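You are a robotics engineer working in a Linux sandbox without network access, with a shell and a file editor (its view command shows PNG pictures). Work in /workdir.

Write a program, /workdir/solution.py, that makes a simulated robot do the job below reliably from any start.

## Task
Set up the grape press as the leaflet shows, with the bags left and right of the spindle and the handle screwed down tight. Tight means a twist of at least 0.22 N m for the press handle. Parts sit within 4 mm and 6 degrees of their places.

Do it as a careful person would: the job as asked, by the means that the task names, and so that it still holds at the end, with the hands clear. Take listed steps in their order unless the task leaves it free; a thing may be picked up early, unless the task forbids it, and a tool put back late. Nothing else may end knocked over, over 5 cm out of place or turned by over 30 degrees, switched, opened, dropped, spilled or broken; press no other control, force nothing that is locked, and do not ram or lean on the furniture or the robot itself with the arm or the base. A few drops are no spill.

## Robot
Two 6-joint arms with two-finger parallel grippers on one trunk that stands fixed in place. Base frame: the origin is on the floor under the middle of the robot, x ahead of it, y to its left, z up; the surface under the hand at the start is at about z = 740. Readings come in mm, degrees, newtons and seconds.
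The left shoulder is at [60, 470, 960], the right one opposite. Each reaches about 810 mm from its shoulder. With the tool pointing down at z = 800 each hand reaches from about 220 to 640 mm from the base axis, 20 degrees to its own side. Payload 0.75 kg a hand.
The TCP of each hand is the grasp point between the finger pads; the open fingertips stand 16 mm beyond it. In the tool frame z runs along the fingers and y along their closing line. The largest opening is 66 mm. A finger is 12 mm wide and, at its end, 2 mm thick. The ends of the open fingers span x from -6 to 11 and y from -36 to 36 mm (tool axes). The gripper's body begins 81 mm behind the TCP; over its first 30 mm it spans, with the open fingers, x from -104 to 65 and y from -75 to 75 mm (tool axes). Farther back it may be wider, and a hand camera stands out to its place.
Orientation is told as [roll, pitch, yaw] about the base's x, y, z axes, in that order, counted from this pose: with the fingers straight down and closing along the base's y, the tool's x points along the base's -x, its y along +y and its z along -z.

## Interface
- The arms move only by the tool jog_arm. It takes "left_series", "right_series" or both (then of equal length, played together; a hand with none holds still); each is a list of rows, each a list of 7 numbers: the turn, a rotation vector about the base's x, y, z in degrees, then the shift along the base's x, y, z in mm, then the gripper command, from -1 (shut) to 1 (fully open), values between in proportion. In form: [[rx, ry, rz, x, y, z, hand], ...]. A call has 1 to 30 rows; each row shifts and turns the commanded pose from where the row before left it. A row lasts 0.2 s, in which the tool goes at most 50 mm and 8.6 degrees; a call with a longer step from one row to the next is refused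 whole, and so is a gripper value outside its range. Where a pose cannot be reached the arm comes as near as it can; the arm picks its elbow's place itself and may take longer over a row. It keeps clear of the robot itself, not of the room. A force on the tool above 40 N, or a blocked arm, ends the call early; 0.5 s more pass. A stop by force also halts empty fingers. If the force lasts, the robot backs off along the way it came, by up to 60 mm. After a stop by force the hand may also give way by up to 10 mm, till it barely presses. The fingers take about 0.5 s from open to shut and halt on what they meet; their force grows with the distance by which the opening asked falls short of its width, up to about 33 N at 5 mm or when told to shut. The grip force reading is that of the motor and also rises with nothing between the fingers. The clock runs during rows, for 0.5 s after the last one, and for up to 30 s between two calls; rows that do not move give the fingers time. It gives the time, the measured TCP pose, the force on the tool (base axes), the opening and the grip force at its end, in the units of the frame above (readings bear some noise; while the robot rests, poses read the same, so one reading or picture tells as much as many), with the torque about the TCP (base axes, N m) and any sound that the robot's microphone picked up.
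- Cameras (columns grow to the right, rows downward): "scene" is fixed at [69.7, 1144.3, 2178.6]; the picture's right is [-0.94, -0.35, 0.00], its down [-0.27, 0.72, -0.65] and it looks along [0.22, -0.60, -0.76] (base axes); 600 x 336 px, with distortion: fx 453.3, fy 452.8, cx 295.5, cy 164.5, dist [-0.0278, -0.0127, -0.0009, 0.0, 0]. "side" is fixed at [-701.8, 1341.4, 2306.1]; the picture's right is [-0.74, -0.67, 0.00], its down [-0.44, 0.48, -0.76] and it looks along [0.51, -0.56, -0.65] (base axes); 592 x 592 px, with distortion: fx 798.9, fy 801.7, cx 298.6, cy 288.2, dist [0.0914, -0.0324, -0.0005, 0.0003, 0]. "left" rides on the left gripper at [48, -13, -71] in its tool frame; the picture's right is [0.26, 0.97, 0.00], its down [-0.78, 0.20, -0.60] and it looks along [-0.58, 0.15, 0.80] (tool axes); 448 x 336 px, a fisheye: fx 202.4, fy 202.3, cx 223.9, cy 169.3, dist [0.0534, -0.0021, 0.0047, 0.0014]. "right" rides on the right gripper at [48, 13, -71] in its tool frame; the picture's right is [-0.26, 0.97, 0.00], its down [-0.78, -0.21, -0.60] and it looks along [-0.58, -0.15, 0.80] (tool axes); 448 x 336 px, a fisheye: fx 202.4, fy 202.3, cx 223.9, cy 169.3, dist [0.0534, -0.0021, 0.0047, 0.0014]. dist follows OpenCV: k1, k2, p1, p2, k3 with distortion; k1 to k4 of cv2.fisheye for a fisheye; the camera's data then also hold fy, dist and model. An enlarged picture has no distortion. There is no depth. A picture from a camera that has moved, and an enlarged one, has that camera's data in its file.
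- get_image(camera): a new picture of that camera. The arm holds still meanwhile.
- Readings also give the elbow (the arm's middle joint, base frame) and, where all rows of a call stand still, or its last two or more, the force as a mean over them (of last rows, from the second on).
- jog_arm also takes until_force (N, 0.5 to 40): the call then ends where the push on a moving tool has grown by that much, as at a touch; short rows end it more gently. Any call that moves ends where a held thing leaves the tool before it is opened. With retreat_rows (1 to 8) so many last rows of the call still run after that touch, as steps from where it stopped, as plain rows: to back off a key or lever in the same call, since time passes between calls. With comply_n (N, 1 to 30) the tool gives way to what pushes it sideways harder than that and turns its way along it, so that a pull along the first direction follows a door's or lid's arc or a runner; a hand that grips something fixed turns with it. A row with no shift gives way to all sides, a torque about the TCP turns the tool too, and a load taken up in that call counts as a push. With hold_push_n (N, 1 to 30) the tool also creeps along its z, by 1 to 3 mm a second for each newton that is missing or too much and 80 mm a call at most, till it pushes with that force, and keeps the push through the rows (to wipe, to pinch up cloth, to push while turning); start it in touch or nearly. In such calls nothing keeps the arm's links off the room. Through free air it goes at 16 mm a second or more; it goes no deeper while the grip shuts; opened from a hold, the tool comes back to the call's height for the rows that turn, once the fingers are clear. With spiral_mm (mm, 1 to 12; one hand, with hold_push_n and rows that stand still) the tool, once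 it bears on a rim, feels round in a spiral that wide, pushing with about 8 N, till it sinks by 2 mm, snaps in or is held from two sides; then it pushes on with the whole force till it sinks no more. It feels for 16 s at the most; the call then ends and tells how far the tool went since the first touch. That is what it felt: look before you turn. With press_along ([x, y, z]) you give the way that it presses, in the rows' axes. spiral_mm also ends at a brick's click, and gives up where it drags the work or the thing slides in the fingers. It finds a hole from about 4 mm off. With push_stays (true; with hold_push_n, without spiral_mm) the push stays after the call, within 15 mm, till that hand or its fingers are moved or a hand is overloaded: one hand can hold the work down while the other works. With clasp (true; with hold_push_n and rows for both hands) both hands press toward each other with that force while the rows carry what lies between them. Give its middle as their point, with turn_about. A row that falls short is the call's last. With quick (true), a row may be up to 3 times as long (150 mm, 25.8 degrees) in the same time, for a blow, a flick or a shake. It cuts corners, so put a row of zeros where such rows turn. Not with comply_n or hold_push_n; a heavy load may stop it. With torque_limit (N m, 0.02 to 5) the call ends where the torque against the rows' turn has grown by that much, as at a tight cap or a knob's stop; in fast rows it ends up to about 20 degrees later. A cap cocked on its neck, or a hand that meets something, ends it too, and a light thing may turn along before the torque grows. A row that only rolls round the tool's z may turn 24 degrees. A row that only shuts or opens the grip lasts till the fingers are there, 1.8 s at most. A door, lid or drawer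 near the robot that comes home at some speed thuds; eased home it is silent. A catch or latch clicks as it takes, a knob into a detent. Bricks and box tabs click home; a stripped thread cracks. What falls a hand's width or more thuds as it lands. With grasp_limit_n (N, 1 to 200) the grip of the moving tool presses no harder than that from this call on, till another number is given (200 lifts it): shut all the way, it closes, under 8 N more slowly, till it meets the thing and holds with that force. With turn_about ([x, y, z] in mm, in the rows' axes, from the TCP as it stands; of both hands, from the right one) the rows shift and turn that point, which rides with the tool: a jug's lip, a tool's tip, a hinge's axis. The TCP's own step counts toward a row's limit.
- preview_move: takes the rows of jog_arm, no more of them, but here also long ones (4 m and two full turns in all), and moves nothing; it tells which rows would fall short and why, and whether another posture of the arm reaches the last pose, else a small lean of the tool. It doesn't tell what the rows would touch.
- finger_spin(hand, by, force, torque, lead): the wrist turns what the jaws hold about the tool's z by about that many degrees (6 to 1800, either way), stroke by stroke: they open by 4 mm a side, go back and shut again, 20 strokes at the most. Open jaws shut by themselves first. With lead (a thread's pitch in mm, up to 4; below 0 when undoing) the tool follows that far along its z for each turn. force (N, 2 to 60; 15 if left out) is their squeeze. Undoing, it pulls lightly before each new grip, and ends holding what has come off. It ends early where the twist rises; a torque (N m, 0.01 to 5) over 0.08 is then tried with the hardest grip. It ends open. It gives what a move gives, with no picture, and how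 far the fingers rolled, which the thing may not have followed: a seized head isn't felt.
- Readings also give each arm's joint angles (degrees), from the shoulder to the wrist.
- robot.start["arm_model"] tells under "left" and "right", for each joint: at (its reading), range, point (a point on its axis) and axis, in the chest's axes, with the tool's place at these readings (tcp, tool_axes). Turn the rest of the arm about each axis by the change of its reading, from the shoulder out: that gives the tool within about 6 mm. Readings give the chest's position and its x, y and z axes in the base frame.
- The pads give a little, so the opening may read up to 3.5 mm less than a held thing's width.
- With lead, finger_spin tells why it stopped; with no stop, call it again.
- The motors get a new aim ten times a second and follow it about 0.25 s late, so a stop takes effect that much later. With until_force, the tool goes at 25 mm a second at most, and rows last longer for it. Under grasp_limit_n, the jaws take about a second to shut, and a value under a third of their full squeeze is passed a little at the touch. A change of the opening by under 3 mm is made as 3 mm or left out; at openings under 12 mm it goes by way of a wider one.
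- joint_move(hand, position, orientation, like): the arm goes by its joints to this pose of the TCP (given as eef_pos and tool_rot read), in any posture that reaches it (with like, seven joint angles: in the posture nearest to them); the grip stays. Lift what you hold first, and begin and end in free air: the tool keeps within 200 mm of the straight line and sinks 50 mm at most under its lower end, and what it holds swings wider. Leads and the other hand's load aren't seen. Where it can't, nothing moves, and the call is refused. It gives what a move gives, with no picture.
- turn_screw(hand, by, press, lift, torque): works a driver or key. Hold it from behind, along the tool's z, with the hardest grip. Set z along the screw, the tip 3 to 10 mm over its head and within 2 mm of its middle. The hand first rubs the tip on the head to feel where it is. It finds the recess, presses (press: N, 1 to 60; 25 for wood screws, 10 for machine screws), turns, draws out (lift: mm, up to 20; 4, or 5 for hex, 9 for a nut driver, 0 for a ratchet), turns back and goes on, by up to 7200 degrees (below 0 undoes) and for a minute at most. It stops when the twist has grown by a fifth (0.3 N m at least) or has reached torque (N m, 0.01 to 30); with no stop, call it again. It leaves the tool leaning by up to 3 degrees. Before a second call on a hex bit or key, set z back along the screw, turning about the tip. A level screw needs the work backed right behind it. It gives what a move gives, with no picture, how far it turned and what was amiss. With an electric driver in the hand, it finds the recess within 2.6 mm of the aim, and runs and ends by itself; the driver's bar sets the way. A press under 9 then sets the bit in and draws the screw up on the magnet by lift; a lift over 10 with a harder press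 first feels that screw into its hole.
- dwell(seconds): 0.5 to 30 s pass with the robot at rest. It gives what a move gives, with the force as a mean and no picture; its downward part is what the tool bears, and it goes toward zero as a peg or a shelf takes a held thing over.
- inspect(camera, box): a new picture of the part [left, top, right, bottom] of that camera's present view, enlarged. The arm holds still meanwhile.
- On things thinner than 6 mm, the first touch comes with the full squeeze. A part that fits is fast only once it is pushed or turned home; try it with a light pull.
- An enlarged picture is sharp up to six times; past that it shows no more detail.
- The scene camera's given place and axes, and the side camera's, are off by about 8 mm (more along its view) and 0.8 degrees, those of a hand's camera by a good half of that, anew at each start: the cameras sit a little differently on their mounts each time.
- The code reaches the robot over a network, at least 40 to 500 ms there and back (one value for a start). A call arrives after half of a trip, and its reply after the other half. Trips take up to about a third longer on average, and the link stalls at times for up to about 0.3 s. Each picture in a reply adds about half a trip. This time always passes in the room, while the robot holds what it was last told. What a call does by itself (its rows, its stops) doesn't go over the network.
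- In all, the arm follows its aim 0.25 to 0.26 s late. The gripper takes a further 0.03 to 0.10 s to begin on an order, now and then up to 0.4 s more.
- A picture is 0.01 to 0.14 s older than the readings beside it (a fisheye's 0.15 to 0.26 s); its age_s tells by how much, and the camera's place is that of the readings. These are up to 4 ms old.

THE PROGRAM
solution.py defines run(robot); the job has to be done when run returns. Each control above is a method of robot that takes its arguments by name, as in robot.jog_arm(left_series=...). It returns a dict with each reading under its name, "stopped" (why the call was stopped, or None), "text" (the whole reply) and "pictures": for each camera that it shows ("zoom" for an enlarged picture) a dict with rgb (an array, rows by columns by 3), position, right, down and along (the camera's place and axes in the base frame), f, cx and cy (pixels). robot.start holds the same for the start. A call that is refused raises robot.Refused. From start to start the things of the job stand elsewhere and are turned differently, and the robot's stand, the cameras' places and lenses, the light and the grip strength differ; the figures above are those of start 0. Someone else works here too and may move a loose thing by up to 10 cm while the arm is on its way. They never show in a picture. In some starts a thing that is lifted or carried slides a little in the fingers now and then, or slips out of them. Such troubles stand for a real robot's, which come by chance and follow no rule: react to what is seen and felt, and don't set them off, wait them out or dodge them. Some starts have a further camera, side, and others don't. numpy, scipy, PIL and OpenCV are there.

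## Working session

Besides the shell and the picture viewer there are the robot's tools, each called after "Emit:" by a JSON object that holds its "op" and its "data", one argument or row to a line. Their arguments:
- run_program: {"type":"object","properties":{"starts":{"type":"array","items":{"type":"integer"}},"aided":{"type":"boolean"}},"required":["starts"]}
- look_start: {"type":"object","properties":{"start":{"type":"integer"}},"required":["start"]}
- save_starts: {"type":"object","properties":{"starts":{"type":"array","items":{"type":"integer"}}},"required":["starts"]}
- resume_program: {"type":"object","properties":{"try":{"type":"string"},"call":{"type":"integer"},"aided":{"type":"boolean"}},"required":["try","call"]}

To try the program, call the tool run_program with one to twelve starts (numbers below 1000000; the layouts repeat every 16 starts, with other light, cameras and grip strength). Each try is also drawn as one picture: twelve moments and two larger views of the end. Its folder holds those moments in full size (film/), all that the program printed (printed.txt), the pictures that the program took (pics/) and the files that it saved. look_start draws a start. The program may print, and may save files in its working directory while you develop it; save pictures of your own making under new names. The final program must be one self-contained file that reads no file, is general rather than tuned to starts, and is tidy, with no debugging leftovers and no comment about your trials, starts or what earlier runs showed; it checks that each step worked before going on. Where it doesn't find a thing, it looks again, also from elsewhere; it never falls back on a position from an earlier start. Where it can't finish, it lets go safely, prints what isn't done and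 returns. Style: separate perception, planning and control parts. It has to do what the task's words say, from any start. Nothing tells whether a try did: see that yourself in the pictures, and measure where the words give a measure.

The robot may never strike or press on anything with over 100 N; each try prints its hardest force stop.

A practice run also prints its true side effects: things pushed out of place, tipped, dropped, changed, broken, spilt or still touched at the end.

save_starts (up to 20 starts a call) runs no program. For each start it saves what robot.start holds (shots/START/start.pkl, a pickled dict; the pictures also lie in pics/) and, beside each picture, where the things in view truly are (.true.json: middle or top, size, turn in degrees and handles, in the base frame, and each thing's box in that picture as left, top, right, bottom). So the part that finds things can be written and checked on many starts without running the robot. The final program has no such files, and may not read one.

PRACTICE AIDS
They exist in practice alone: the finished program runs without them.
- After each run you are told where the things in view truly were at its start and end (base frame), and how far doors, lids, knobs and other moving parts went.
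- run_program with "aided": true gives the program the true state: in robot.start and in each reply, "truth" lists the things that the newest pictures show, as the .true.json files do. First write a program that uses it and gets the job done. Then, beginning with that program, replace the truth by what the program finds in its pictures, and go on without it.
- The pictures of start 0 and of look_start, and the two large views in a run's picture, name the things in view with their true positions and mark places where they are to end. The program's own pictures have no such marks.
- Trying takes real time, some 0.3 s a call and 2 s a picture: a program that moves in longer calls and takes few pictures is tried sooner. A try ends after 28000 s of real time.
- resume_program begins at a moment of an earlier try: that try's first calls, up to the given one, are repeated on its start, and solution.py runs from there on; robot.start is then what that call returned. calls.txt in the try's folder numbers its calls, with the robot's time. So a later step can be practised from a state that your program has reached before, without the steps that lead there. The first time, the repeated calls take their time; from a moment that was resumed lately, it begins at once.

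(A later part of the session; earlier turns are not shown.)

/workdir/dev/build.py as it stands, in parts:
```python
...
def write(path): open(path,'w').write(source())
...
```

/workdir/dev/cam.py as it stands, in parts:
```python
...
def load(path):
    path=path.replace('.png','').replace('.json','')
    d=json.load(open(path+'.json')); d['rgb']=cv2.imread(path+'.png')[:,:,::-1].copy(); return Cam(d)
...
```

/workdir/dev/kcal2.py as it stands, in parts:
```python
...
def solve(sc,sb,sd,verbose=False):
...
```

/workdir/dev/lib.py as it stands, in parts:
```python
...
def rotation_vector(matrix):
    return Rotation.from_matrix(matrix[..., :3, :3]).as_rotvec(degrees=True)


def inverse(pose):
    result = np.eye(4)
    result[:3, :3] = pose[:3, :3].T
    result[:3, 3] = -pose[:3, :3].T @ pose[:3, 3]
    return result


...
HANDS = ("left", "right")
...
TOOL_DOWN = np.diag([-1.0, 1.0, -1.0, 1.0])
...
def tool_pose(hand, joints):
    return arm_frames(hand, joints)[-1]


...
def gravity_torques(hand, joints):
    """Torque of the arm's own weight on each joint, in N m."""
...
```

Emit:
{"op": "run_program", "data": {
  "starts": [1,6,12]
}}

```text
start 1: the program ran to its end; ended at 128 s after 66 calls; force stops 0; side effects: none; picture: runs/007_start1/film.png
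truly, at the start (base frame, mm): oak stave middle [392.0, 286.0, 803.0], turned -92.0 degrees; oak stave middle [390.0, 242.0, 803.0], turned -92.0 degrees; oak stave middle [389.0, 198.0, 803.0], turned -92.0 degrees; oak stave middle [387.0, 154.0, 803.0], turned -92.0 degrees; oak stave middle [471.0, 283.0, 803.0], turned -92.0 degrees; oak stave middle [470.0, 239.0, 803.0], turned -92.0 degrees; oak stave middle [469.0, 195.0, 803.0], turned -92.0 degrees; oak stave middle [467.0, 151.0, 803.0], turned -92.0 degrees; iron hoop middle [725.0, -402.0, 751.0], turned 172.0 degrees; grape bag middle [354.0, -190.0, 775.0], turned -178.0 degrees; grape bag middle [598.0, -249.0, 775.0], turned 102.0 degrees; pressing board middle [514.0, -387.0, 755.0], turned 119.0 degrees; spacer block middle [637.0, 177.0, 752.0], turned 138.0 degrees; spacer block middle [600.0, 324.0, 752.0], turned -142.0 degrees; thrust washer middle [403.0, 398.0, 744.0], turned 90.0 degrees; press handle middle [368.0, 7.0, 753.0], turned -105.0 degrees
truly, at the end (base frame, mm): oak stave middle [392.0, 286.0, 803.0], turned -92.0 degrees; oak stave middle [390.0, 242.0, 803.0], turned -92.0 degrees; oak stave middle [389.0, 198.0, 803.0], turned -92.0 degrees; oak stave middle [387.0, 154.0, 803.0], turned -92.0 degrees; oak stave middle [471.0, 283.0, 803.0], turned -92.0 degrees; oak stave middle [470.0, 239.0, 803.0], turned -92.0 degrees; oak stave middle [469.0, 195.0, 803.0], turned -92.0 degrees; oak stave middle [467.0, 151.0, 803.0], turned -92.0 degrees; iron hoop middle [725.0, -402.0, 751.0], turned 172.0 degrees; grape bag middle [354.0, -190.0, 775.0], turned -178.0 degrees; grape bag middle [598.0, -249.0, 775.0], turned 102.0 degrees; pressing board middle [514.0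, -387.0, 755.0], turned 119.0 degrees; spacer block middle [637.0, 177.0, 752.0], turned 138.0 degrees; spacer block middle [600.0, 324.0, 752.0], turned -142.0 degrees; thrust washer middle [403.0, 398.0, 744.0], turned 90.0 degrees; press handle middle [368.0, 7.0, 753.0], turned -105.0 degrees
time_s: 4.5
left_eef_pos: [511.3, 390.5, 1126.4]
left_tool_rot: [-5.4, -27.4, 1.6]
left_force: [11.9, -2.5, 5.5]
left_moment: [0.13, 0.23, 0.02]
left_grip_width: 66.0
left_finger_force: 0.0
left_joint angles: [10.0, 1.7, 0.0, 79.7, 0.0, 70.7, 10.2]
left_elbow: [126.9, 458.2, 1258.1]
right_eef_pos: [511.0, -390.1, 1126.6]
right_tool_rot: [5.5, -27.9, -1.7]
right_force: [8.5, 2.2, 4.4]
right_moment: [0.0, 0.19, -0.02]
right_grip_width: 66.0
right_finger_force: 0.1
right_joint angles: [10.1, 1.3, 0.0, 80.4, -0.1, 70.0, 10.4]
right_elbow: [125.0, -458.0, 1259.0]
chest position: [0.2, -0.1, 960.0]

start 6: the program ran to its end; ended at 135 s after 66 calls; force stops 0; side effects: none; picture: runs/007_start6/film.png
truly, at the start (base frame, mm): oak stave middle [399.0, 322.0, 803.0], turned -74.0 degrees; oak stave middle [411.0, 280.0, 803.0], turned -74.0 degrees; oak stave middle [423.0, 238.0, 803.0], turned -74.0 degrees; oak stave middle [436.0, 195.0, 803.0], turned -74.0 degrees; oak stave middle [476.0, 344.0, 803.0], turned -74.0 degrees; oak stave middle [488.0, 302.0, 803.0], turned -74.0 degrees; oak stave middle [500.0, 260.0, 803.0], turned -74.0 degrees; oak stave middle [512.0, 217.0, 803.0], turned -74.0 degrees; iron hoop middle [696.0, -322.0, 751.0], turned -169.0 degrees; grape bag middle [526.0, -248.0, 775.0], turned -157.0 degrees; grape bag middle [637.0, -156.0, 775.0], turned 91.0 degrees; pressing board middle [482.0, -430.0, 755.0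], turned -108.0 degrees; spacer block middle [541.0, 442.0, 752.0], turned -177.0 degrees; spacer block middle [759.0, 335.0, 752.0], turned -153.0 degrees; thrust washer middle [657.0, 191.0, 744.0], turned -31.0 degrees; press handle middle [382.0, -64.0, 753.0], turned -100.0 degrees
truly, at the end (base frame, mm): oak stave middle [399.0, 322.0, 803.0], turned -74.0 degrees; oak stave middle [411.0, 280.0, 803.0], turned -74.0 degrees; oak stave middle [423.0, 238.0, 803.0], turned -74.0 degrees; oak stave middle [436.0, 195.0, 803.0], turned -74.0 degrees; oak stave middle [476.0, 344.0, 803.0], turned -74.0 degrees; oak stave middle [488.0, 302.0, 803.0], turned -74.0 degrees; oak stave middle [500.0, 260.0, 803.0], turned -74.0 degrees; oak stave middle [512.0, 217.0, 803.0], turned -74.0 degrees; iron hoop middle [696.0, -322.0, 751.0], turned -169.0 degrees; grape bag middle [526.0, -248.0, 775.0], turned -157.0 degrees; grape bag middle [637.0, -156.0, 775.0], turned 91.0 degrees; pressing board middle [482.0, -430.0, 755.0], turned -108.0 degrees; spacer block middle [541.0, 442.0, 752.0], turned -177.0 degrees; spacer block middle [759.0, 335.0, 752.0], turned -153.0 degrees; thrust washer middle [657.0, 191.0, 744.0], turned -31.0 degrees; press handle middle [382.0, -64.0, 753.0], turned -100.0 degrees
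time_s: 4.6
left_eef_pos: [510.6, 390.9, 1126.0]
left_tool_rot: [-5.2, -27.4, 1.3]
left_force: [9.3, -2.5, 4.4]
left_moment: [0.04, 0.17, 0.02]
left_grip_width: 66.0
left_finger_force: 0.1
left_joint angles: [10.0, 1.6, 0.0, 79.9, 0.0, 70.8, 9.9]
left_elbow: [127.3, 458.1, 1258.0]
right_eef_pos: [510.8, -390.5, 1126.0]
right_tool_rot: [5.4, -27.7, -1.6]
right_force: [10.0, 2.6, 4.9]
right_moment: [-0.04, 0.22, 0.01]
right_grip_width: 66.0
right_finger_force: 0.0
right_joint angles: [10.0, 1.3, 0.0, 80.3, 0.0, 70.2, 10.2]
right_elbow: [126.1, -458.0, 1259.0]
chest position: [-0.0, 0.1, 959.9]
c

start 12: the program ran to its end; ended at 131 s after 66 calls; force stops 0; side effects: none; picture: runs/007_start12/film.png
truly, at the start (base frame, mm): oak stave middle [353.0, 163.0, 803.0], turned -93.0 degrees; oak stave middle [350.0, 119.0, 803.0], turned -93.0 degrees; oak stave middle [348.0, 75.0, 803.0], turned -93.0 degrees; oak stave middle [345.0, 31.0, 803.0], turned -93.0 degrees; oak stave middle [432.0, 159.0, 803.0], turned -93.0 degrees; oak stave middle [430.0, 115.0, 803.0], turned -93.0 degrees; oak stave middle [428.0, 71.0, 803.0], turned -93.0 degrees; oak stave middle [425.0, 27.0, 803.0], turned -93.0 degrees; iron hoop middle [574.0, -584.0, 751.0], turned -22.0 degrees; grape bag middle [443.0, -300.0, 775.0], turned -85.0 degrees; grape bag middle [528.0, -400.0, 775.0], turned 79.0 degrees; pressing board middle [370.0, -534.0, 755.0], turned -161.0 degrees; spacer block middle [642.0, 243.0, 752.0], turned 17.0 degrees; spacer block middle [560.0, 205.0, 752.0], turned 50.0 degrees; thrust washer middle [592.0, 92.0, 744.0], turned -56.0 degrees; press handle middle [320.0, -175.0, 753.0], turned 83.0 degrees
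truly, at the end (base frame, mm): oak stave middle [353.0, 163.0, 803.0], turned -93.0 degrees; oak stave middle [350.0, 119.0, 803.0], turned -93.0 degrees; oak stave middle [348.0, 75.0, 803.0], turned -93.0 degrees; oak stave middle [345.0, 31.0, 803.0], turned -93.0 degrees; oak stave middle [432.0, 159.0, 803.0], turned -93.0 degrees; oak stave middle [430.0, 115.0, 803.0], turned -93.0 degrees; oak stave middle [428.0, 71.0, 803.0], turned -93.0 degrees; oak stave middle [425.0, 27.0, 803.0], turned -93.0 degrees; iron hoop middle [574.0, -584.0, 751.0], turned -22.0 degrees; grape bag middle [443.0, -300.0, 775.0], turned -85.0 degrees; grape bag middle [528.0, -400.0, 775.0], turned 79.0 degrees; pressing board middle [370.0, -534.0, 755.0], turned -161.0 degrees; spacer block middle [642.0, 243.0, 752.0], turned 17.0 degrees; spacer block middle [560.0, 205.0, 752.0], turned 50.0 degrees; thrust washer middle [592.0, 92.0, 744.0], turned -56.0 degrees; press handle middle [320.0, -175.0, 753.0], turned 83.0 degrees
time_s: 4.3
left_eef_pos: [510.6, 390.3, 1126.1]
left_tool_rot: [-5.2, -27.7, 1.2]
left_force: [7.9, -1.2, 2.6]
left_moment: [0.09, 0.14, -0.02]
left_grip_width: 66.1
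left_finger_force: 0.0
left_joint angles: [10.0, 1.3, 0.0, 80.3, -0.1, 70.3, 9.9]
left_elbow: [126.0, 457.9, 1259.1]
right_eef_pos: [511.5, -390.9, 1126.4]
right_tool_rot: [5.5, -27.7, -1.5]
right_force: [10.0, 2.3, 5.3]
right_moment: [0.04, 0.14, -0.01]
right_grip_width: 66.1
right_finger_force: 0.0
right_joint angles: [9.9, 1.5, 0.0, 79.9, 0.2, 70.4, 9.9]
right_elbow: [127.0, -457.9, 1257.9]
chest position: [-0.1, 0.0, 960.0]
c
```

```bash
cd /workdir/dev; python3 - <<'E'
from lib import *
import pickle
np.set_printoptions(linewidth=220,suppress=True,precision=2)
import matplotlib
E
python3 - <<'E'
import sys; sys.path.insert(0,'/workdir/dev')
from lib import *
import pickle
np.set_printoptions(linewidth=220,suppress=True,precision=2)
for s in (1,6,12):
    L=pickle.load(open(f'/workdir/runs/007_start{s}/log.pkl','rb'))
    for h in HANDS:
        Q=np.array([q[h] for _,q,_ in L]); M=np.array([np.delete(r[h+'_joint angles'],2) for _,_,r in L]); tag=np.array([t for t,_,_ in L])
        tau=gravity_torques(h,M); E=M-Q; D=np.sign(np.diff(Q,axis=0,prepend=Q[:1]))
        for i in range(1,len(L)):
            if tag[i]=='wait': D[i]=D[i-1]
        if s==1 and h=='left':
            for i in range(1,36): print(tag[i].ljust(5),np.round(Q[i]).astype(int),'d',D[i].astype(int),'e',E[i],'tau',np.round(tau[i,1:5],1))
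        out=[]
        for j in range(6):
            m=(tag!='sync')&((tag!='small')|(np.abs(np.diff(Q[:,j],prepend=0))>(1.9 if j==1 else .9)))
            A=np.c_[np.ones(len(L)),tau[:,j],-D[:,j],-D[:,j]*np.abs(tau[:,j])][m]
            x=np.linalg.solve(A.T@A+np.diag([0,.1,0,.1]),A.T@E[m,j]); out.append(str(x)+' %.2f'%np.std(E[m,j]-A@x))
        print(s,h[0],' '.join(out))
E
```

```text
big   [ 11  19  66 -94  82   8] d [ 1  1 -1 -1  1 -1] e [-0.19 -0.06  1.53  0.59 -0.31  0.07] tau [7.6 4.2 0.9 0. ]
wait  [ 11  19  66 -94  82   8] d [ 1  1 -1 -1  1 -1] e [-0.19  0.04  1.43  0.59 -0.21  0.07] tau [7.6 4.2 0.9 0. ]
small [ 13  17  64 -92  80   6] d [ 1 -1 -1  1 -1 -1] e [0.01 1.54 1.53 0.09 0.19 0.37] tau [7.5 4.2 0.9 0.1]
small [ 12  16  65 -93  79   5] d [-1 -1  1 -1 -1 -1] e [ 0.11  1.64  0.43  0.79  0.19 -0.23] tau [7.4 4.2 0.8 0.1]
small [ 12  16  65 -94  78   5] d [ 1 -1  1 -1 -1  1] e [-0.19  1.74  0.13  0.69  0.19 -0.43] tau [7.4 4.2 0.8 0.1]
small [ 12  15  65 -94  78   6] d [-1 -1 -1 -1 -1  1] e [ 0.11  2.04  0.73  0.69  0.49 -0.23] tau [7.4 4.2 0.8 0.1]
small [ 13  16  64 -93  77   7] d [ 1  1 -1  1 -1  1] e [-0.09  1.04  1.03  0.09  0.19 -0.23] tau [7.4 4.2 0.8 0.1]
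big   [-3  2 98  3 34 25] d [-1 -1  1  1 -1  1] e [-0.02  1.53  0.19  0.39  0.31 -0.5 ] tau [6.2 4.6 0.  0.7]
wait  [-3  2 98  3 34 25] d [-1 -1  1  1 -1  1] e [-0.02  1.53  0.19  0.39  0.31 -0.5 ] tau [6.2 4.6 0.  0.7]
small [-5  4 96  5 36 27] d [-1  1 -1  1  1  1] e [ 0.08  0.03  1.39  0.09 -0.39 -0.2 ] tau [6.3 4.6 0.  0.7]
small [-6  3 97  6 37 26] d [-1 -1  1  1  1 -1] e [ 0.08  1.03  0.39 -0.11 -0.49 -0.1 ] tau [6.3 4.6 0.  0.7]
small [-7  2 96  7 37 26] d [-1 -1 -1  1  1  1] e [ 0.08  1.53  0.89 -0.11 -0.19 -0.3 ] tau [6.3 4.6 0.  0.7]
small [-7  3 97  6 37 27] d [-1  1  1 -1 -1  1] e [ 0.18  1.03  0.39 -0.31  0.11  0.2 ] tau [6.3 4.6 0.  0.7]
small [-6  4 98  7 38 28] d [1 1 1 1 1 1] e [-0.22  0.03  0.39 -0.01 -0.09 -0.2 ] tau [6.2 4.5 0.  0.7]
big   [ -3  -9  73  44  88 -44] d [ 1 -1 -1  1  1 -1] e [-0.25  0.89  1.23 -0.38 -0.37  0.02] tau [ 4.3  4.  -0.6  0.5]
wait  [ -3  -9  73  44  88 -44] d [ 1 -1 -1  1  1 -1] e [-0.25  0.89  1.23 -0.38 -0.37  0.02] tau [ 4.3  4.  -0.6  0.5]
small [ -5 -11  75  46  90 -42] d [-1 -1  1  1  1  1] e [ 0.05  0.99  0.13 -0.48 -0.17 -0.48] tau [ 4.   3.9 -0.6  0.5]
small [ -4 -10  76  45  89 -43] d [ 1  1  1 -1 -1 -1] e [-0.25  0.19  0.03 -0.18  0.43  0.02] tau [ 4.   3.9 -0.6  0.4]
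small [ -5 -10  77  44  89 -42] d [-1  1  1 -1  1  1] e [-0.05  0.09  0.23 -0.08  0.03 -0.28] tau [ 4.1  4.  -0.6  0.4]
small [ -4 -10  76  45  89 -42] d [ 1 -1 -1  1 -1  1] e [-0.15  0.59  0.73 -0.58  0.33 -0.38] tau [ 4.1  4.  -0.6  0.4]
small [ -3  -9  75  46  88 -41] d [ 1  1 -1  1 -1  1] e [-0.15 -0.01  1.03 -0.68  0.13 -0.08] tau [ 4.2  4.  -0.6  0.4]
big   [-4 45 40 66 30 65] d [-1  1 -1  1 -1  1] e [-0.04  0.47  1.21  0.75  0.5  -1.1 ] tau [10.3  4.8 -0.3  0.3]
wait  [-4 45 40 66 30 65] d [-1  1 -1  1 -1  1] e [-0.04  0.47  1.21  0.75  0.5  -1.1 ] tau [10.3  4.8 -0.3  0.3]
small [-6 43 38 64 32 63] d [-1 -1 -1 -1  1 -1] e [-0.04  2.27  1.41 -0.05 -0.3  -0.1 ] tau [10.3  4.8 -0.3  0.4]
small [-7 44 39 63 33 62] d [-1  1  1 -1  1 -1] e [-0.14  1.27  0.41  0.25  0.3  -0.1 ] tau [10.2  4.7 -0.3  0.4]
small [-6 44 40 63 33 62] d [ 1 -1  1 -1  1 -1] e [-0.14  1.87  1.01  0.95 -0.2  -1.  ] tau [10.3  4.7 -0.3  0.4]
small [-6 43 39 63 34 61] d [ 1 -1 -1  1  1 -1] e [-0.14  2.27  0.91 -0.15 -0.    0.1 ] tau [10.2  4.7 -0.3  0.4]
small [-7 44 40 64 33 60] d [-1  1  1  1 -1 -1] e [-0.04  1.27  0.51  0.75  0.2  -1.  ] tau [10.2  4.8 -0.3  0.4]
big   [ 15   8  44 -85  44  53] d [ 1 -1  1 -1  1 -1] e [-0.1   0.99  1.18 -0.44  0.06  0.97] tau [5.9 3.7 0.5 0.4]
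wait  [ 15   8  44 -85  44  53] d [ 1 -1  1 -1  1 -1] e [-0.1   0.99  1.18 -0.54  0.06  0.97] tau [5.9 3.7 0.5 0.4]
small [ 13  10  46 -87  42  51] d [-1  1  1 -1 -1 -1] e [ 0.1  -0.01  0.38  0.66  0.36 -0.13] tau [6.1 3.8 0.5 0.3]
small [ 12   9  45 -86  43  50] d [-1 -1 -1  1  1 -1] e [-0.1   0.99  1.38  0.26 -0.24 -0.03] tau [6.1 3.8 0.5 0.4]
small [ 11   9  44 -86  44  50] d [-1  1 -1  1  1  1] e [-0.    0.49  1.78 -0.04 -0.34  0.27] tau [6.1 3.8 0.5 0.4]
small [ 12   9  44 -86  44  50] d [ 1 -1 -1 -1  1 -1] e [-0.3   0.99  1.18  0.76 -0.14 -0.33] tau [6.1 3.7 0.5 0.4]
small [ 11   8  43 -87  43  49] d [-1 -1 -1 -1 -1 -1] e [-0.    1.29  1.18  0.66  0.36 -0.33] tau [5.9 3.7 0.4 0.4]
1 l [-0.09  0.    0.08  0.  ] 0.08 [-0.5   0.17  0.26  0.08] 0.28 [ 1.93 -0.22  0.05  0.09] 0.49 [ 0.1   0.18 -0.08  0.37] 0.37 [-0.05  0.02  0.32 -0.09] 0.32 [-0.19 -1.71  0.21 -0.75] 0.34
1 r [-0.08  0.    0.11  0.  ] 0.09 [0.05 0.09 0.12 0.1 ] 0.24 [ 1.15 -0.05 -0.5   0.21] 0.55 [0.11 0.3  0.05 0.21] 0.32 [ 0.02 -0.12  0.23 -0.07] 0.36 [-0.2  -1.31  0.24 -0.96] 0.34
6 l [-0.06  0.    0.06  0.  ] 0.10 [-0.48  0.18  0.31  0.07] 0.26 [ 2.79 -0.45 -0.28  0.12] 0.54 [0.06 0.37 0.05 0.12] 0.26 [ 0.01 -0.02  0.16  0.15] 0.34 [-0.16 -1.15  0.17 -0.72] 0.20
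6 r [-0.07  0.    0.09  0.  ] 0.09 [-0.45  0.17  0.64  0.03] 0.19 [ 1.56 -0.17 -0.55  0.2 ] 0.51 [ 0.06  0.21 -0.06  0.39] 0.29 [ 0.03  0.04  0.27 -0.1 ] 0.34 [-0.17 -1.02  0.23 -1.14] 0.26
12 l [-0.08  0.    0.09  0.  ] 0.14 [-0.27  0.14  0.12  0.1 ] 0.57 [ 3.14 -0.51 -1.03  0.3 ] 0.83 [ 0.11  0.18 -0.06  0.26] 0.36 [ 0.04 -0.14  0.35 -0.22] 0.42 [-0.17 -0.81  0.29 -1.38] 0.46
12 r [-0.05  0.    0.11  0.  ] 0.17 [ 0.25  0.1  -0.21  0.12] 0.24 [ 0.92  0.   -1.11  0.35] 0.45 [0.16 0.04 0.05 0.32] 0.41 [-0.14  0.25  0.25 -0.29] 0.22 [-0.16 -2.42  0.23 -1.43] 0.41Traceback (most recent call last):
  File "<stdin>", line 4, in <module>
ModuleNotFoundError: No module named 'matplotlib'
```

```bash
cd /workdir; cat > solution.py <<'E'
import sys, pickle
sys.path.insert(0, '/workdir/dev')
from lib import *
def rpy(T): return [float(v) for v in Rotation.from_matrix((T@TOOL_DOWN)[:3,:3]).as_euler('xyz',degrees=True)]
def run(robot):
    log=[]; aim={}
    def rec(r,tag,q): log.append((tag,{h:q[h].copy() for h in HANDS},{k:v for k,v in r.items() if k!='pictures'}))
    q={h:np.array([10,50,45,60,35,-40.]) for h in HANDS}
    try:
        up={h+'_series':[[0,0,0,0,0,20,1]]*3 for h in HANDS}; robot.jog_arm(**up)
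        q={h:np.array([0,30,45,60,35,-40.]) for h in HANDS}
        for h in HANDS:
            T=tool_pose(h,q[h]); r=robot.joint_move(hand=h,position=[float(v) for v in T[:3,3]],orientation=rpy(T),like=[float(v) for v in np.insert(q[h],2,0)]); aim[h]=T
        rec(r,'sync',q)
        def go(d,n,hold,tag):
            rows={}
            for h in HANDS:
                out=[]
                for s in np.arange(1,n+1)/n:
                    T=tool_pose(h,q[h]+np.array(d)*s); out.append([*map(float,rotation_vector(T@inverse(aim[h]))),*map(float,T[:3,3]-aim[h][:3,3]),1.0]); aim[h]=T
                rows[h+'_series']=out+[[0,0,0,0,0,0,1.0]]*hold; q[h]=q[h]+d
            r=robot.jog_arm(**rows); rec(r,tag,q)
        e=np.eye(6)
        for k in range(8): go(e[0]*2*(-1)**k,2,1,'w2')
        for k in range(8): go(e[0]*2*(-1)**k,10,1,'w2slow')
        for k in range(8): go(e[0]*.1,1,1,'w.1')
        for k in range(6): go(e[0]*.001,1,1,'tiny')
        for k in range(6): go(e[5]*3*(-1)**k,1,1,'r3')
        for k in range(8): go(e[4]*.15,1,1,'p.15')
        for k in range(8): go(e[1]*.5,1,1,'s.5')
    finally:
        pickle.dump(log,open('log.pkl','wb'))
E
```

```text
(no output)
```

Emit:
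{"op": "run_program", "data": {
  "starts": [1],
  "aided": true
}}

```text
start 1: the program crashed; ended at 1 s after 2 calls; force stops 0; side effects: none; picture: runs/008_start1/film.png
truly, at the start (base frame, mm): oak stave middle [392.0, 286.0, 803.0], turned -92.0 degrees; oak stave middle [390.0, 242.0, 803.0], turned -92.0 degrees; oak stave middle [389.0, 198.0, 803.0], turned -92.0 degrees; oak stave middle [387.0, 154.0, 803.0], turned -92.0 degrees; oak stave middle [471.0, 283.0, 803.0], turned -92.0 degrees; oak stave middle [470.0, 239.0, 803.0], turned -92.0 degrees; oak stave middle [469.0, 195.0, 803.0], turned -92.0 degrees; oak stave middle [467.0, 151.0, 803.0], turned -92.0 degrees; iron hoop middle [725.0, -402.0, 751.0], turned 172.0 degrees; grape bag middle [354.0, -190.0, 775.0], turned -178.0 degrees; grape bag middle [598.0, -249.0, 775.0], turned 102.0 degrees; pressing board middle [514.0, -387.0, 755.0], turned 119.0 degrees; spacer block middle [637.0, 177.0, 752.0], turned 138.0 degrees; spacer block middle [600.0, 324.0, 752.0], turned -142.0 degrees; thrust washer middle [403.0, 398.0, 744.0], turned 90.0 degrees; press handle middle [368.0, 7.0, 753.0], turned -105.0 degrees
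truly, at the end (base frame, mm): oak stave middle [392.0, 286.0, 803.0], turned -92.0 degrees; oak stave middle [390.0, 242.0, 803.0], turned -92.0 degrees; oak stave middle [389.0, 198.0, 803.0], turned -92.0 degrees; oak stave middle [387.0, 154.0, 803.0], turned -92.0 degrees; oak stave middle [471.0, 283.0, 803.0], turned -92.0 degrees; oak stave middle [470.0, 239.0, 803.0], turned -92.0 degrees; oak stave middle [469.0, 195.0, 803.0], turned -92.0 degrees; oak stave middle [467.0, 151.0, 803.0], turned -92.0 degrees; iron hoop middle [725.0, -402.0, 751.0], turned 172.0 degrees; grape bag middle [354.0, -190.0, 775.0], turned -178.0 degrees; grape bag middle [598.0, -249.0, 775.0], turned 102.0 degrees; pressing board middle [514.0, -387.0, 755.0], turned 119.0 degrees; spacer block middle [637.0, 177.0, 752.0], turned 138.0 degrees; spacer block middle [600.0, 324.0, 752.0], turned -142.0 degrees; thrust washer middle [403.0, 398.0, 744.0], turned 90.0 degrees; press handle middle [368.0, 7.0, 753.0], turned -105.0 degrees
Traceback (most recent call last):
  File "solution.py", line 13, in run
    T=tool_pose(h,q[h]); r=robot.joint_move(hand=h,position=[float(v) for v in T[:3,3]],orientation=rpy(T),like=[float(v) for v in np.insert(q[h],2,0)]); aim[h]=T
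                           ~~~~~~~~~~~~~~~~^^^^^^^^^^^^^^^^^^^^^^^^^^^^^^^^^^^^^^^^^^^^^^^^^^^^^^^^^^^^^^^^^^^^^^^^^^^^^^^^^^^^^^^^^^^^^^^^^^^^^^^^^^^^^
Refused: it found no way there; nothing moved
```

```bash
cd /workdir; python3 - <<'E'
import sys; sys.path.insert(0,'/workdir/dev')
from lib import *
import pickle
np.set_printoptions(linewidth=220,suppress=True,precision=2,floatmode='fixed',sign=' ')
L=pickle.load(open(f'/workdir/runs/008_start1/log.pkl','rb'))
for t,q,r in L:
    h='left'; M=np.delete(r[h+'_joint angles'],2); T=tool_pose(h,q[h]); Tm=tool_pose(h,M)
    print(t.ljust(7),M-q[h],np.round(r[h+'_eef_pos']-T[:3,3],1),rotation_vector(Tm@inverse(T)),'R',np.delete(r['right_joint angles'],2)-q['right'])
E
```

```text
(no output)
```

```bash
cd /workdir; python3 - <<'E'
s=open('solution.py').read()
s=s.replace("q={h:np.array([0,30,45,60,35,-40.]) for h in HANDS}","q={h:np.array([10,0,80,0,70,10.]) for h in HANDS}")
s=s.replace("        e=np.eye(6)\n","        e=np.eye(6); go(np.array([0,30,45,60,35,-40.])-q['left'],25,2,'big')\n")
open('solution.py','w').write(s)
E
```

```text
(no output)
```

Emit:
{"op": "run_program", "data": {
  "starts": [1],
  "aided": true
}}

```text
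start 1: the program ran to its end; ended at 78 s after 56 calls; force stops 0; side effects: none; picture: runs/009_start1/film.png
truly, at the start (base frame, mm): oak stave middle [392.0, 286.0, 803.0], turned -92.0 degrees; oak stave middle [390.0, 242.0, 803.0], turned -92.0 degrees; oak stave middle [389.0, 198.0, 803.0], turned -92.0 degrees; oak stave middle [387.0, 154.0, 803.0], turned -92.0 degrees; oak stave middle [471.0, 283.0, 803.0], turned -92.0 degrees; oak stave middle [470.0, 239.0, 803.0], turned -92.0 degrees; oak stave middle [469.0, 195.0, 803.0], turned -92.0 degrees; oak stave middle [467.0, 151.0, 803.0], turned -92.0 degrees; iron hoop middle [725.0, -402.0, 751.0], turned 172.0 degrees; grape bag middle [354.0, -190.0, 775.0], turned -178.0 degrees; grape bag middle [598.0, -249.0, 775.0], turned 102.0 degrees; pressing board middle [514.0, -387.0, 755.0], turned 119.0 degrees; spacer block middle [637.0, 177.0, 752.0], turned 138.0 degrees; spacer block middle [600.0, 324.0, 752.0], turned -142.0 degrees; thrust washer middle [403.0, 398.0, 744.0], turned 90.0 degrees; press handle middle [368.0, 7.0, 753.0], turned -105.0 degrees
truly, at the end (base frame, mm): oak stave middle [392.0, 286.0, 803.0], turned -92.0 degrees; oak stave middle [390.0, 242.0, 803.0], turned -92.0 degrees; oak stave middle [389.0, 198.0, 803.0], turned -92.0 degrees; oak stave middle [387.0, 154.0, 803.0], turned -92.0 degrees; oak stave middle [471.0, 283.0, 803.0], turned -92.0 degrees; oak stave middle [470.0, 239.0, 803.0], turned -92.0 degrees; oak stave middle [469.0, 195.0, 803.0], turned -92.0 degrees; oak stave middle [467.0, 151.0, 803.0], turned -92.0 degrees; iron hoop middle [725.0, -402.0, 751.0], turned 172.0 degrees; grape bag middle [354.0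, -190.0, 775.0], turned -178.0 degrees; grape bag middle [598.0, -249.0, 775.0], turned 102.0 degrees; pressing board middle [514.0, -387.0, 755.0], turned 119.0 degrees; spacer block middle [637.0, 177.0, 752.0], turned 138.0 degrees; spacer block middle [600.0, 324.0, 752.0], turned -142.0 degrees; thrust washer middle [403.0, 398.0, 744.0], turned 90.0 degrees; press handle middle [368.0, 7.0, 753.0], turned -105.0 degrees
```

```bash
cd /workdir; python3 - <<'E'
import sys; sys.path.insert(0,'/workdir/dev')
from lib import *
import pickle
np.set_printoptions(linewidth=220,suppress=True,precision=2,floatmode='fixed',sign=' ')
L=pickle.load(open(f'/workdir/runs/009_start1/log.pkl','rb'))
for t,q,r in L:
    h='left'; M=np.delete(r[h+'_joint angles'],2); T=tool_pose(h,q[h]); Tm=tool_pose(h,M)
    print(t.ljust(7),M-q[h],np.round(r[h+'_eef_pos']-T[:3,3],1),rotation_vector(Tm@inverse(T)),'R',np.delete(r['right_joint angles'],2)-q['right'])
E
```

```text
sync    [ 0.00  1.60  0.00  0.10  0.40 -0.10] [  3.50  -0.90 -13.30] [ 0.30  1.98 -0.10] R [ 0.10  1.60 -0.20 -0.10  0.50  0.10]
big     [ 0.10  0.30  1.00 -0.60  0.30  0.00] [  2.10  -1.00 -13.00] [ 0.65  1.45 -0.20] R [ 0.10  0.20  1.30 -0.10  0.30  0.10]
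w2      [ 0.00  0.40  0.80 -0.70  0.20  0.30] [  2.60  -0.50 -12.50] [ 0.51  1.43  0.03] R [ 0.20  0.40  0.80 -1.10  0.00  0.70]
w2      [ 0.10  0.40  0.80 -0.20  0.00 -0.10] [  2.60  -0.90 -11.20] [ 0.28  1.15 -0.06] R [ 0.00  0.70  0.20 -0.60  0.40  0.70]
w2      [ 0.10  0.40  0.70  0.00  0.10 -0.30] [  2.40  -1.90 -11.10] [ 0.32  0.99 -0.21] R [-0.10  0.70  0.50 -0.50  0.20  0.20]
w2      [ 0.10  0.60  0.70 -0.80  0.30  0.50] [  3.40  -0.60 -13.70] [ 0.41  1.70 -0.11] R [-0.20  0.70  0.40  0.00  0.30 -0.20]
w2      [ 0.10  0.60  0.50 -0.70  0.20  0.40] [  3.60  -0.90 -13.30] [ 0.42  1.39 -0.06] R [ 0.00  0.70  0.50 -0.20  0.00  0.30]
w2      [-0.10  0.60  0.60  0.00  0.30 -0.30] [  3.40   0.50 -12.20] [ 0.32  1.20 -0.17] R [ 0.00  0.70  0.50 -0.30  0.30  0.10]
w2      [ 0.00  0.60  0.50 -0.40  0.20  0.00] [  3.70   0.00 -12.60] [ 0.47  1.18 -0.07] R [-0.10  0.80  0.70  0.10 -0.10 -0.30]
w2      [ 0.00  0.60  0.60 -0.20  0.10  0.30] [  3.40  -0.40 -12.50] [-0.04  1.40 -0.01] R [-0.20  0.80  0.70  0.00  0.20 -0.10]
w2slow  [-0.10  0.70  0.80 -0.50  0.20  0.10] [  4.40   0.70 -15.50] [ 0.50  1.63  0.06] R [-0.10  0.80  1.00  0.10  0.00 -0.20]
w2slow  [ 0.00  0.60  0.80 -0.20  0.30 -0.10] [  3.30  -1.10 -14.20] [ 0.34  1.50 -0.21] R [ 0.10  0.80  0.50 -0.60  0.40  0.50]
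w2slow  [ 0.00  0.70  0.60 -0.80  0.10  0.70] [  4.40   0.90 -14.80] [ 0.25  1.69  0.17] R [-0.20  0.80  0.70 -0.10  0.00 -0.40]
w2slow  [ 0.10  0.70  0.60  0.00  0.30 -0.40] [  3.70  -1.60 -13.70] [ 0.41  1.25 -0.38] R [ 0.10  0.80  0.50 -0.30  0.50  0.10]
w2slow  [-0.10  0.70  0.60 -0.40 -0.10  0.00] [  4.80   1.10 -14.00] [ 0.41  1.24  0.28] R [ 0.00  0.80  0.80 -0.10  0.10 -0.10]
w2slow  [ 0.20  0.70  0.70 -0.20  0.30 -0.10] [  3.70  -2.60 -14.20] [ 0.35  1.50 -0.41] R [ 0.00  0.80  0.60  0.00  0.30 -0.30]
w2slow  [-0.20  0.80  0.70  0.30  0.00 -0.60] [  4.90   1.20 -13.60] [ 0.27  1.19  0.08] R [-0.10  0.80  0.70 -0.70  0.20  0.50]
w2slow  [ 0.00  0.70  0.70  0.20  0.20 -0.40] [  4.00  -0.60 -14.10] [ 0.19  1.30 -0.25] R [ 0.20  0.80  0.50 -0.40  0.40  0.10]
w.1     [-0.10  0.70  0.70  0.40  0.20 -0.50] [  4.20   0.40 -13.80] [ 0.09  1.25 -0.20] R [ 0.00  0.80  0.50 -0.20  0.40  0.00]
w.1     [-0.20  0.70  0.70  0.40  0.20 -0.50] [  4.40   1.40 -13.90] [ 0.09  1.25 -0.10] R [-0.10  0.80  0.50 -0.30  0.40  0.00]
w.1     [-0.10  0.70  0.70  0.40  0.20 -0.40] [  4.10   0.60 -14.10] [ 0.01  1.30 -0.20] R [-0.20  0.80  0.50 -0.30  0.30  0.00]
w.1     [-0.20  0.70  0.70  0.40  0.00 -0.40] [  4.50   1.30 -13.90] [-0.04  1.20  0.07] R [-0.10  0.80  0.50 -0.40  0.10  0.00]
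w.1     [-0.10  0.70  0.80 -0.30 -0.10  0.20] [  4.90   1.20 -15.20] [ 0.11  1.55  0.27] R [ 0.00  0.80  0.50 -0.40  0.00  0.00]
w.1     [ 0.00  0.80  0.70 -0.60  0.00  0.40] [  5.00   0.30 -15.70] [ 0.25  1.70  0.18] R [ 0.00  0.80  0.70 -0.40 -0.10  0.00]
w.1     [ 0.10  0.80  0.70 -0.70 -0.10  0.40] [  4.90   0.20 -15.70] [ 0.33  1.64  0.19] R [ 0.00  0.80  0.90 -0.30 -0.20  0.10]
w.1     [ 0.00  0.70  0.70 -0.70  0.20  0.40] [  4.50   0.20 -16.00] [ 0.40  1.69  0.04] R [-0.10  0.80  0.60 -0.20  0.10 -0.10]
tiny    [-0.00  0.80  0.70 -0.70  0.30  0.40] [  4.50   0.10 -15.70] [ 0.42  1.84 -0.05] R [-0.10  0.80  0.70  0.00  0.00 -0.20]
tiny    [-0.00  0.80  0.60 -0.70  0.30  0.40] [  4.50   0.10 -15.50] [ 0.42  1.74 -0.04] R [-0.10  0.80  0.70  0.00  0.00 -0.20]
tiny    [-0.00  0.80  0.60 -0.70  0.30  0.40] [  4.30   0.30 -15.40] [ 0.42  1.74 -0.04] R [-0.10  0.80  0.70  0.00  0.00 -0.20]
tiny    [-0.00  0.80  0.60 -0.70  0.30  0.40] [  4.20   0.20 -15.30] [ 0.42  1.74 -0.04] R [-0.10  0.80  0.70  0.00  0.00 -0.20]
tiny    [-0.00  0.80  0.50 -0.70  0.30  0.40] [  4.20   0.20 -15.10] [ 0.42  1.64 -0.04] R [-0.10  0.80  0.80  0.00  0.00 -0.20]
tiny    [-0.01  0.80  0.50 -0.70  0.30  0.40] [  4.20   0.10 -15.00] [ 0.42  1.64 -0.04] R [-0.11  0.80  0.80  0.00  0.00 -0.20]
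r3      [-0.01  0.80  0.50 -0.50  0.20  0.30] [  4.40   0.10 -14.40] [ 0.29  1.55 -0.01] R [-0.01  0.80  0.80  0.30  0.00 -0.60]
r3      [-0.01  0.80  0.90 -0.10 -0.10 -0.20] [  5.40   0.40 -16.60] [ 0.27  1.55  0.10] R [-0.01  0.80  0.80 -0.40  0.00  0.40]
r3      [-0.01  0.80  0.90 -0.10  0.10  0.00] [  5.10   0.00 -17.00] [ 0.14  1.75 -0.05] R [-0.01  0.80  0.80  0.10  0.00 -0.50]
r3      [-0.01  0.80  0.90 -0.10  0.00  0.20] [  5.20   0.10 -16.80] [-0.05  1.80  0.05] R [-0.01  0.80  0.80 -0.20 -0.10  0.40]
r3      [-0.01  0.80  0.90  0.20  0.30 -0.50] [  4.70  -1.10 -16.60] [ 0.32  1.60 -0.33] R [-0.01  0.80  0.50 -0.60  0.20  0.10]
r3      [-0.01  0.80  0.80  0.00  0.30 -0.20] [  4.80  -0.80 -16.90] [ 0.26  1.65 -0.26] R [-0.01  0.80  0.50 -0.10  0.10 -0.10]
p.15    [-0.01  0.80  0.80  0.00  0.05 -0.20] [  5.10  -0.30 -16.60] [ 0.20  1.52 -0.05] R [-0.01  0.80  0.60 -0.10 -0.15 -0.10]
p.15    [-0.01  0.80  0.90  0.00 -0.10 -0.30] [  5.40   0.10 -16.30] [ 0.26  1.50  0.07] R [-0.01  0.80  0.60 -0.40 -0.30  0.10]
p.15    [-0.01  0.80  0.90  0.00 -0.25 -0.30] [  5.60   0.40 -16.10] [ 0.23  1.42  0.19] R [-0.01  0.80  0.60 -0.60  0.15  0.40]
p.15    [-0.01  0.80  0.90  0.00 -0.40 -0.30] [  5.80   0.70 -16.00] [ 0.19  1.35  0.32] R [-0.01  0.80  0.60 -0.60  0.00  0.40]
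p.15    [-0.01  0.80  0.90  0.30 -0.35 -0.70] [  5.60   0.30 -15.70] [ 0.25  1.17  0.17] R [-0.01  0.80  0.60 -0.60 -0.15  0.30]
p.15    [-0.01  0.80  0.90  0.30 -0.50 -0.70] [  5.80   0.60 -15.40] [ 0.22  1.09  0.30] R [ 0.09  0.80  0.70 -0.50 -0.40  0.20]
p.15    [-0.01  0.80  0.90  0.10 -0.05  0.00] [  5.00  -0.20 -16.10] [-0.08  1.68  0.02] R [ 0.09  0.80  0.70 -0.50  0.05  0.40]
p.15    [-0.01  0.80  0.90  0.00 -0.20  0.10] [  5.20   0.20 -15.90] [-0.10  1.65  0.18] R [ 0.09  0.80  0.70 -0.10 -0.20  0.00]
s.5     [ 0.09  0.30  0.80 -0.40 -0.20  0.20] [  2.70   0.20 -10.90] [ 0.19  1.10  0.19] R [ 0.09  0.30  0.80  0.10 -0.20 -0.40]
s.5     [ 0.09  0.60  0.50 -0.50  0.40  0.40] [  2.70  -1.50 -12.80] [ 0.25  1.50 -0.27] R [ 0.09  0.30  1.00  0.30 -0.30 -0.60]
s.5     [ 0.09  0.40  0.40  0.00  0.00 -0.20] [ 2.10 -0.60 -8.30] [ 0.18  0.70 -0.11] R [ 0.09  0.30  1.00  0.20 -0.20 -0.40]
s.5     [ 0.09  0.40  0.50 -0.20  0.00  0.00] [ 1.90 -0.60 -8.40] [ 0.21  0.90 -0.05] R [ 0.09  0.30  1.00  0.30 -0.20 -0.50]
s.5     [ 0.09  0.30  0.50 -0.10  0.00 -0.20] [ 1.50 -0.70 -7.40] [ 0.28  0.69 -0.10] R [ 0.09  0.30  1.00  0.20 -0.20 -0.50]
s.5     [ 0.09  0.40  0.50  0.00  0.00 -0.30] [ 2.10 -0.50 -9.10] [ 0.27  0.74 -0.13] R [ 0.09  0.40  1.00  0.30 -0.20 -0.60]
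s.5     [-0.01  0.30  0.50  0.10  0.00 -0.40] [ 1.50 -0.40 -7.40] [ 0.25  0.59 -0.07] R [ 0.09  0.20  1.00  0.50 -0.20 -0.70]
s.5     [-0.01  0.40  0.50  0.10  0.00 -0.40] [ 1.90 -0.60 -9.20] [ 0.25  0.69 -0.07] R [ 0.09  0.40  0.90  0.00  0.00 -0.30]
```

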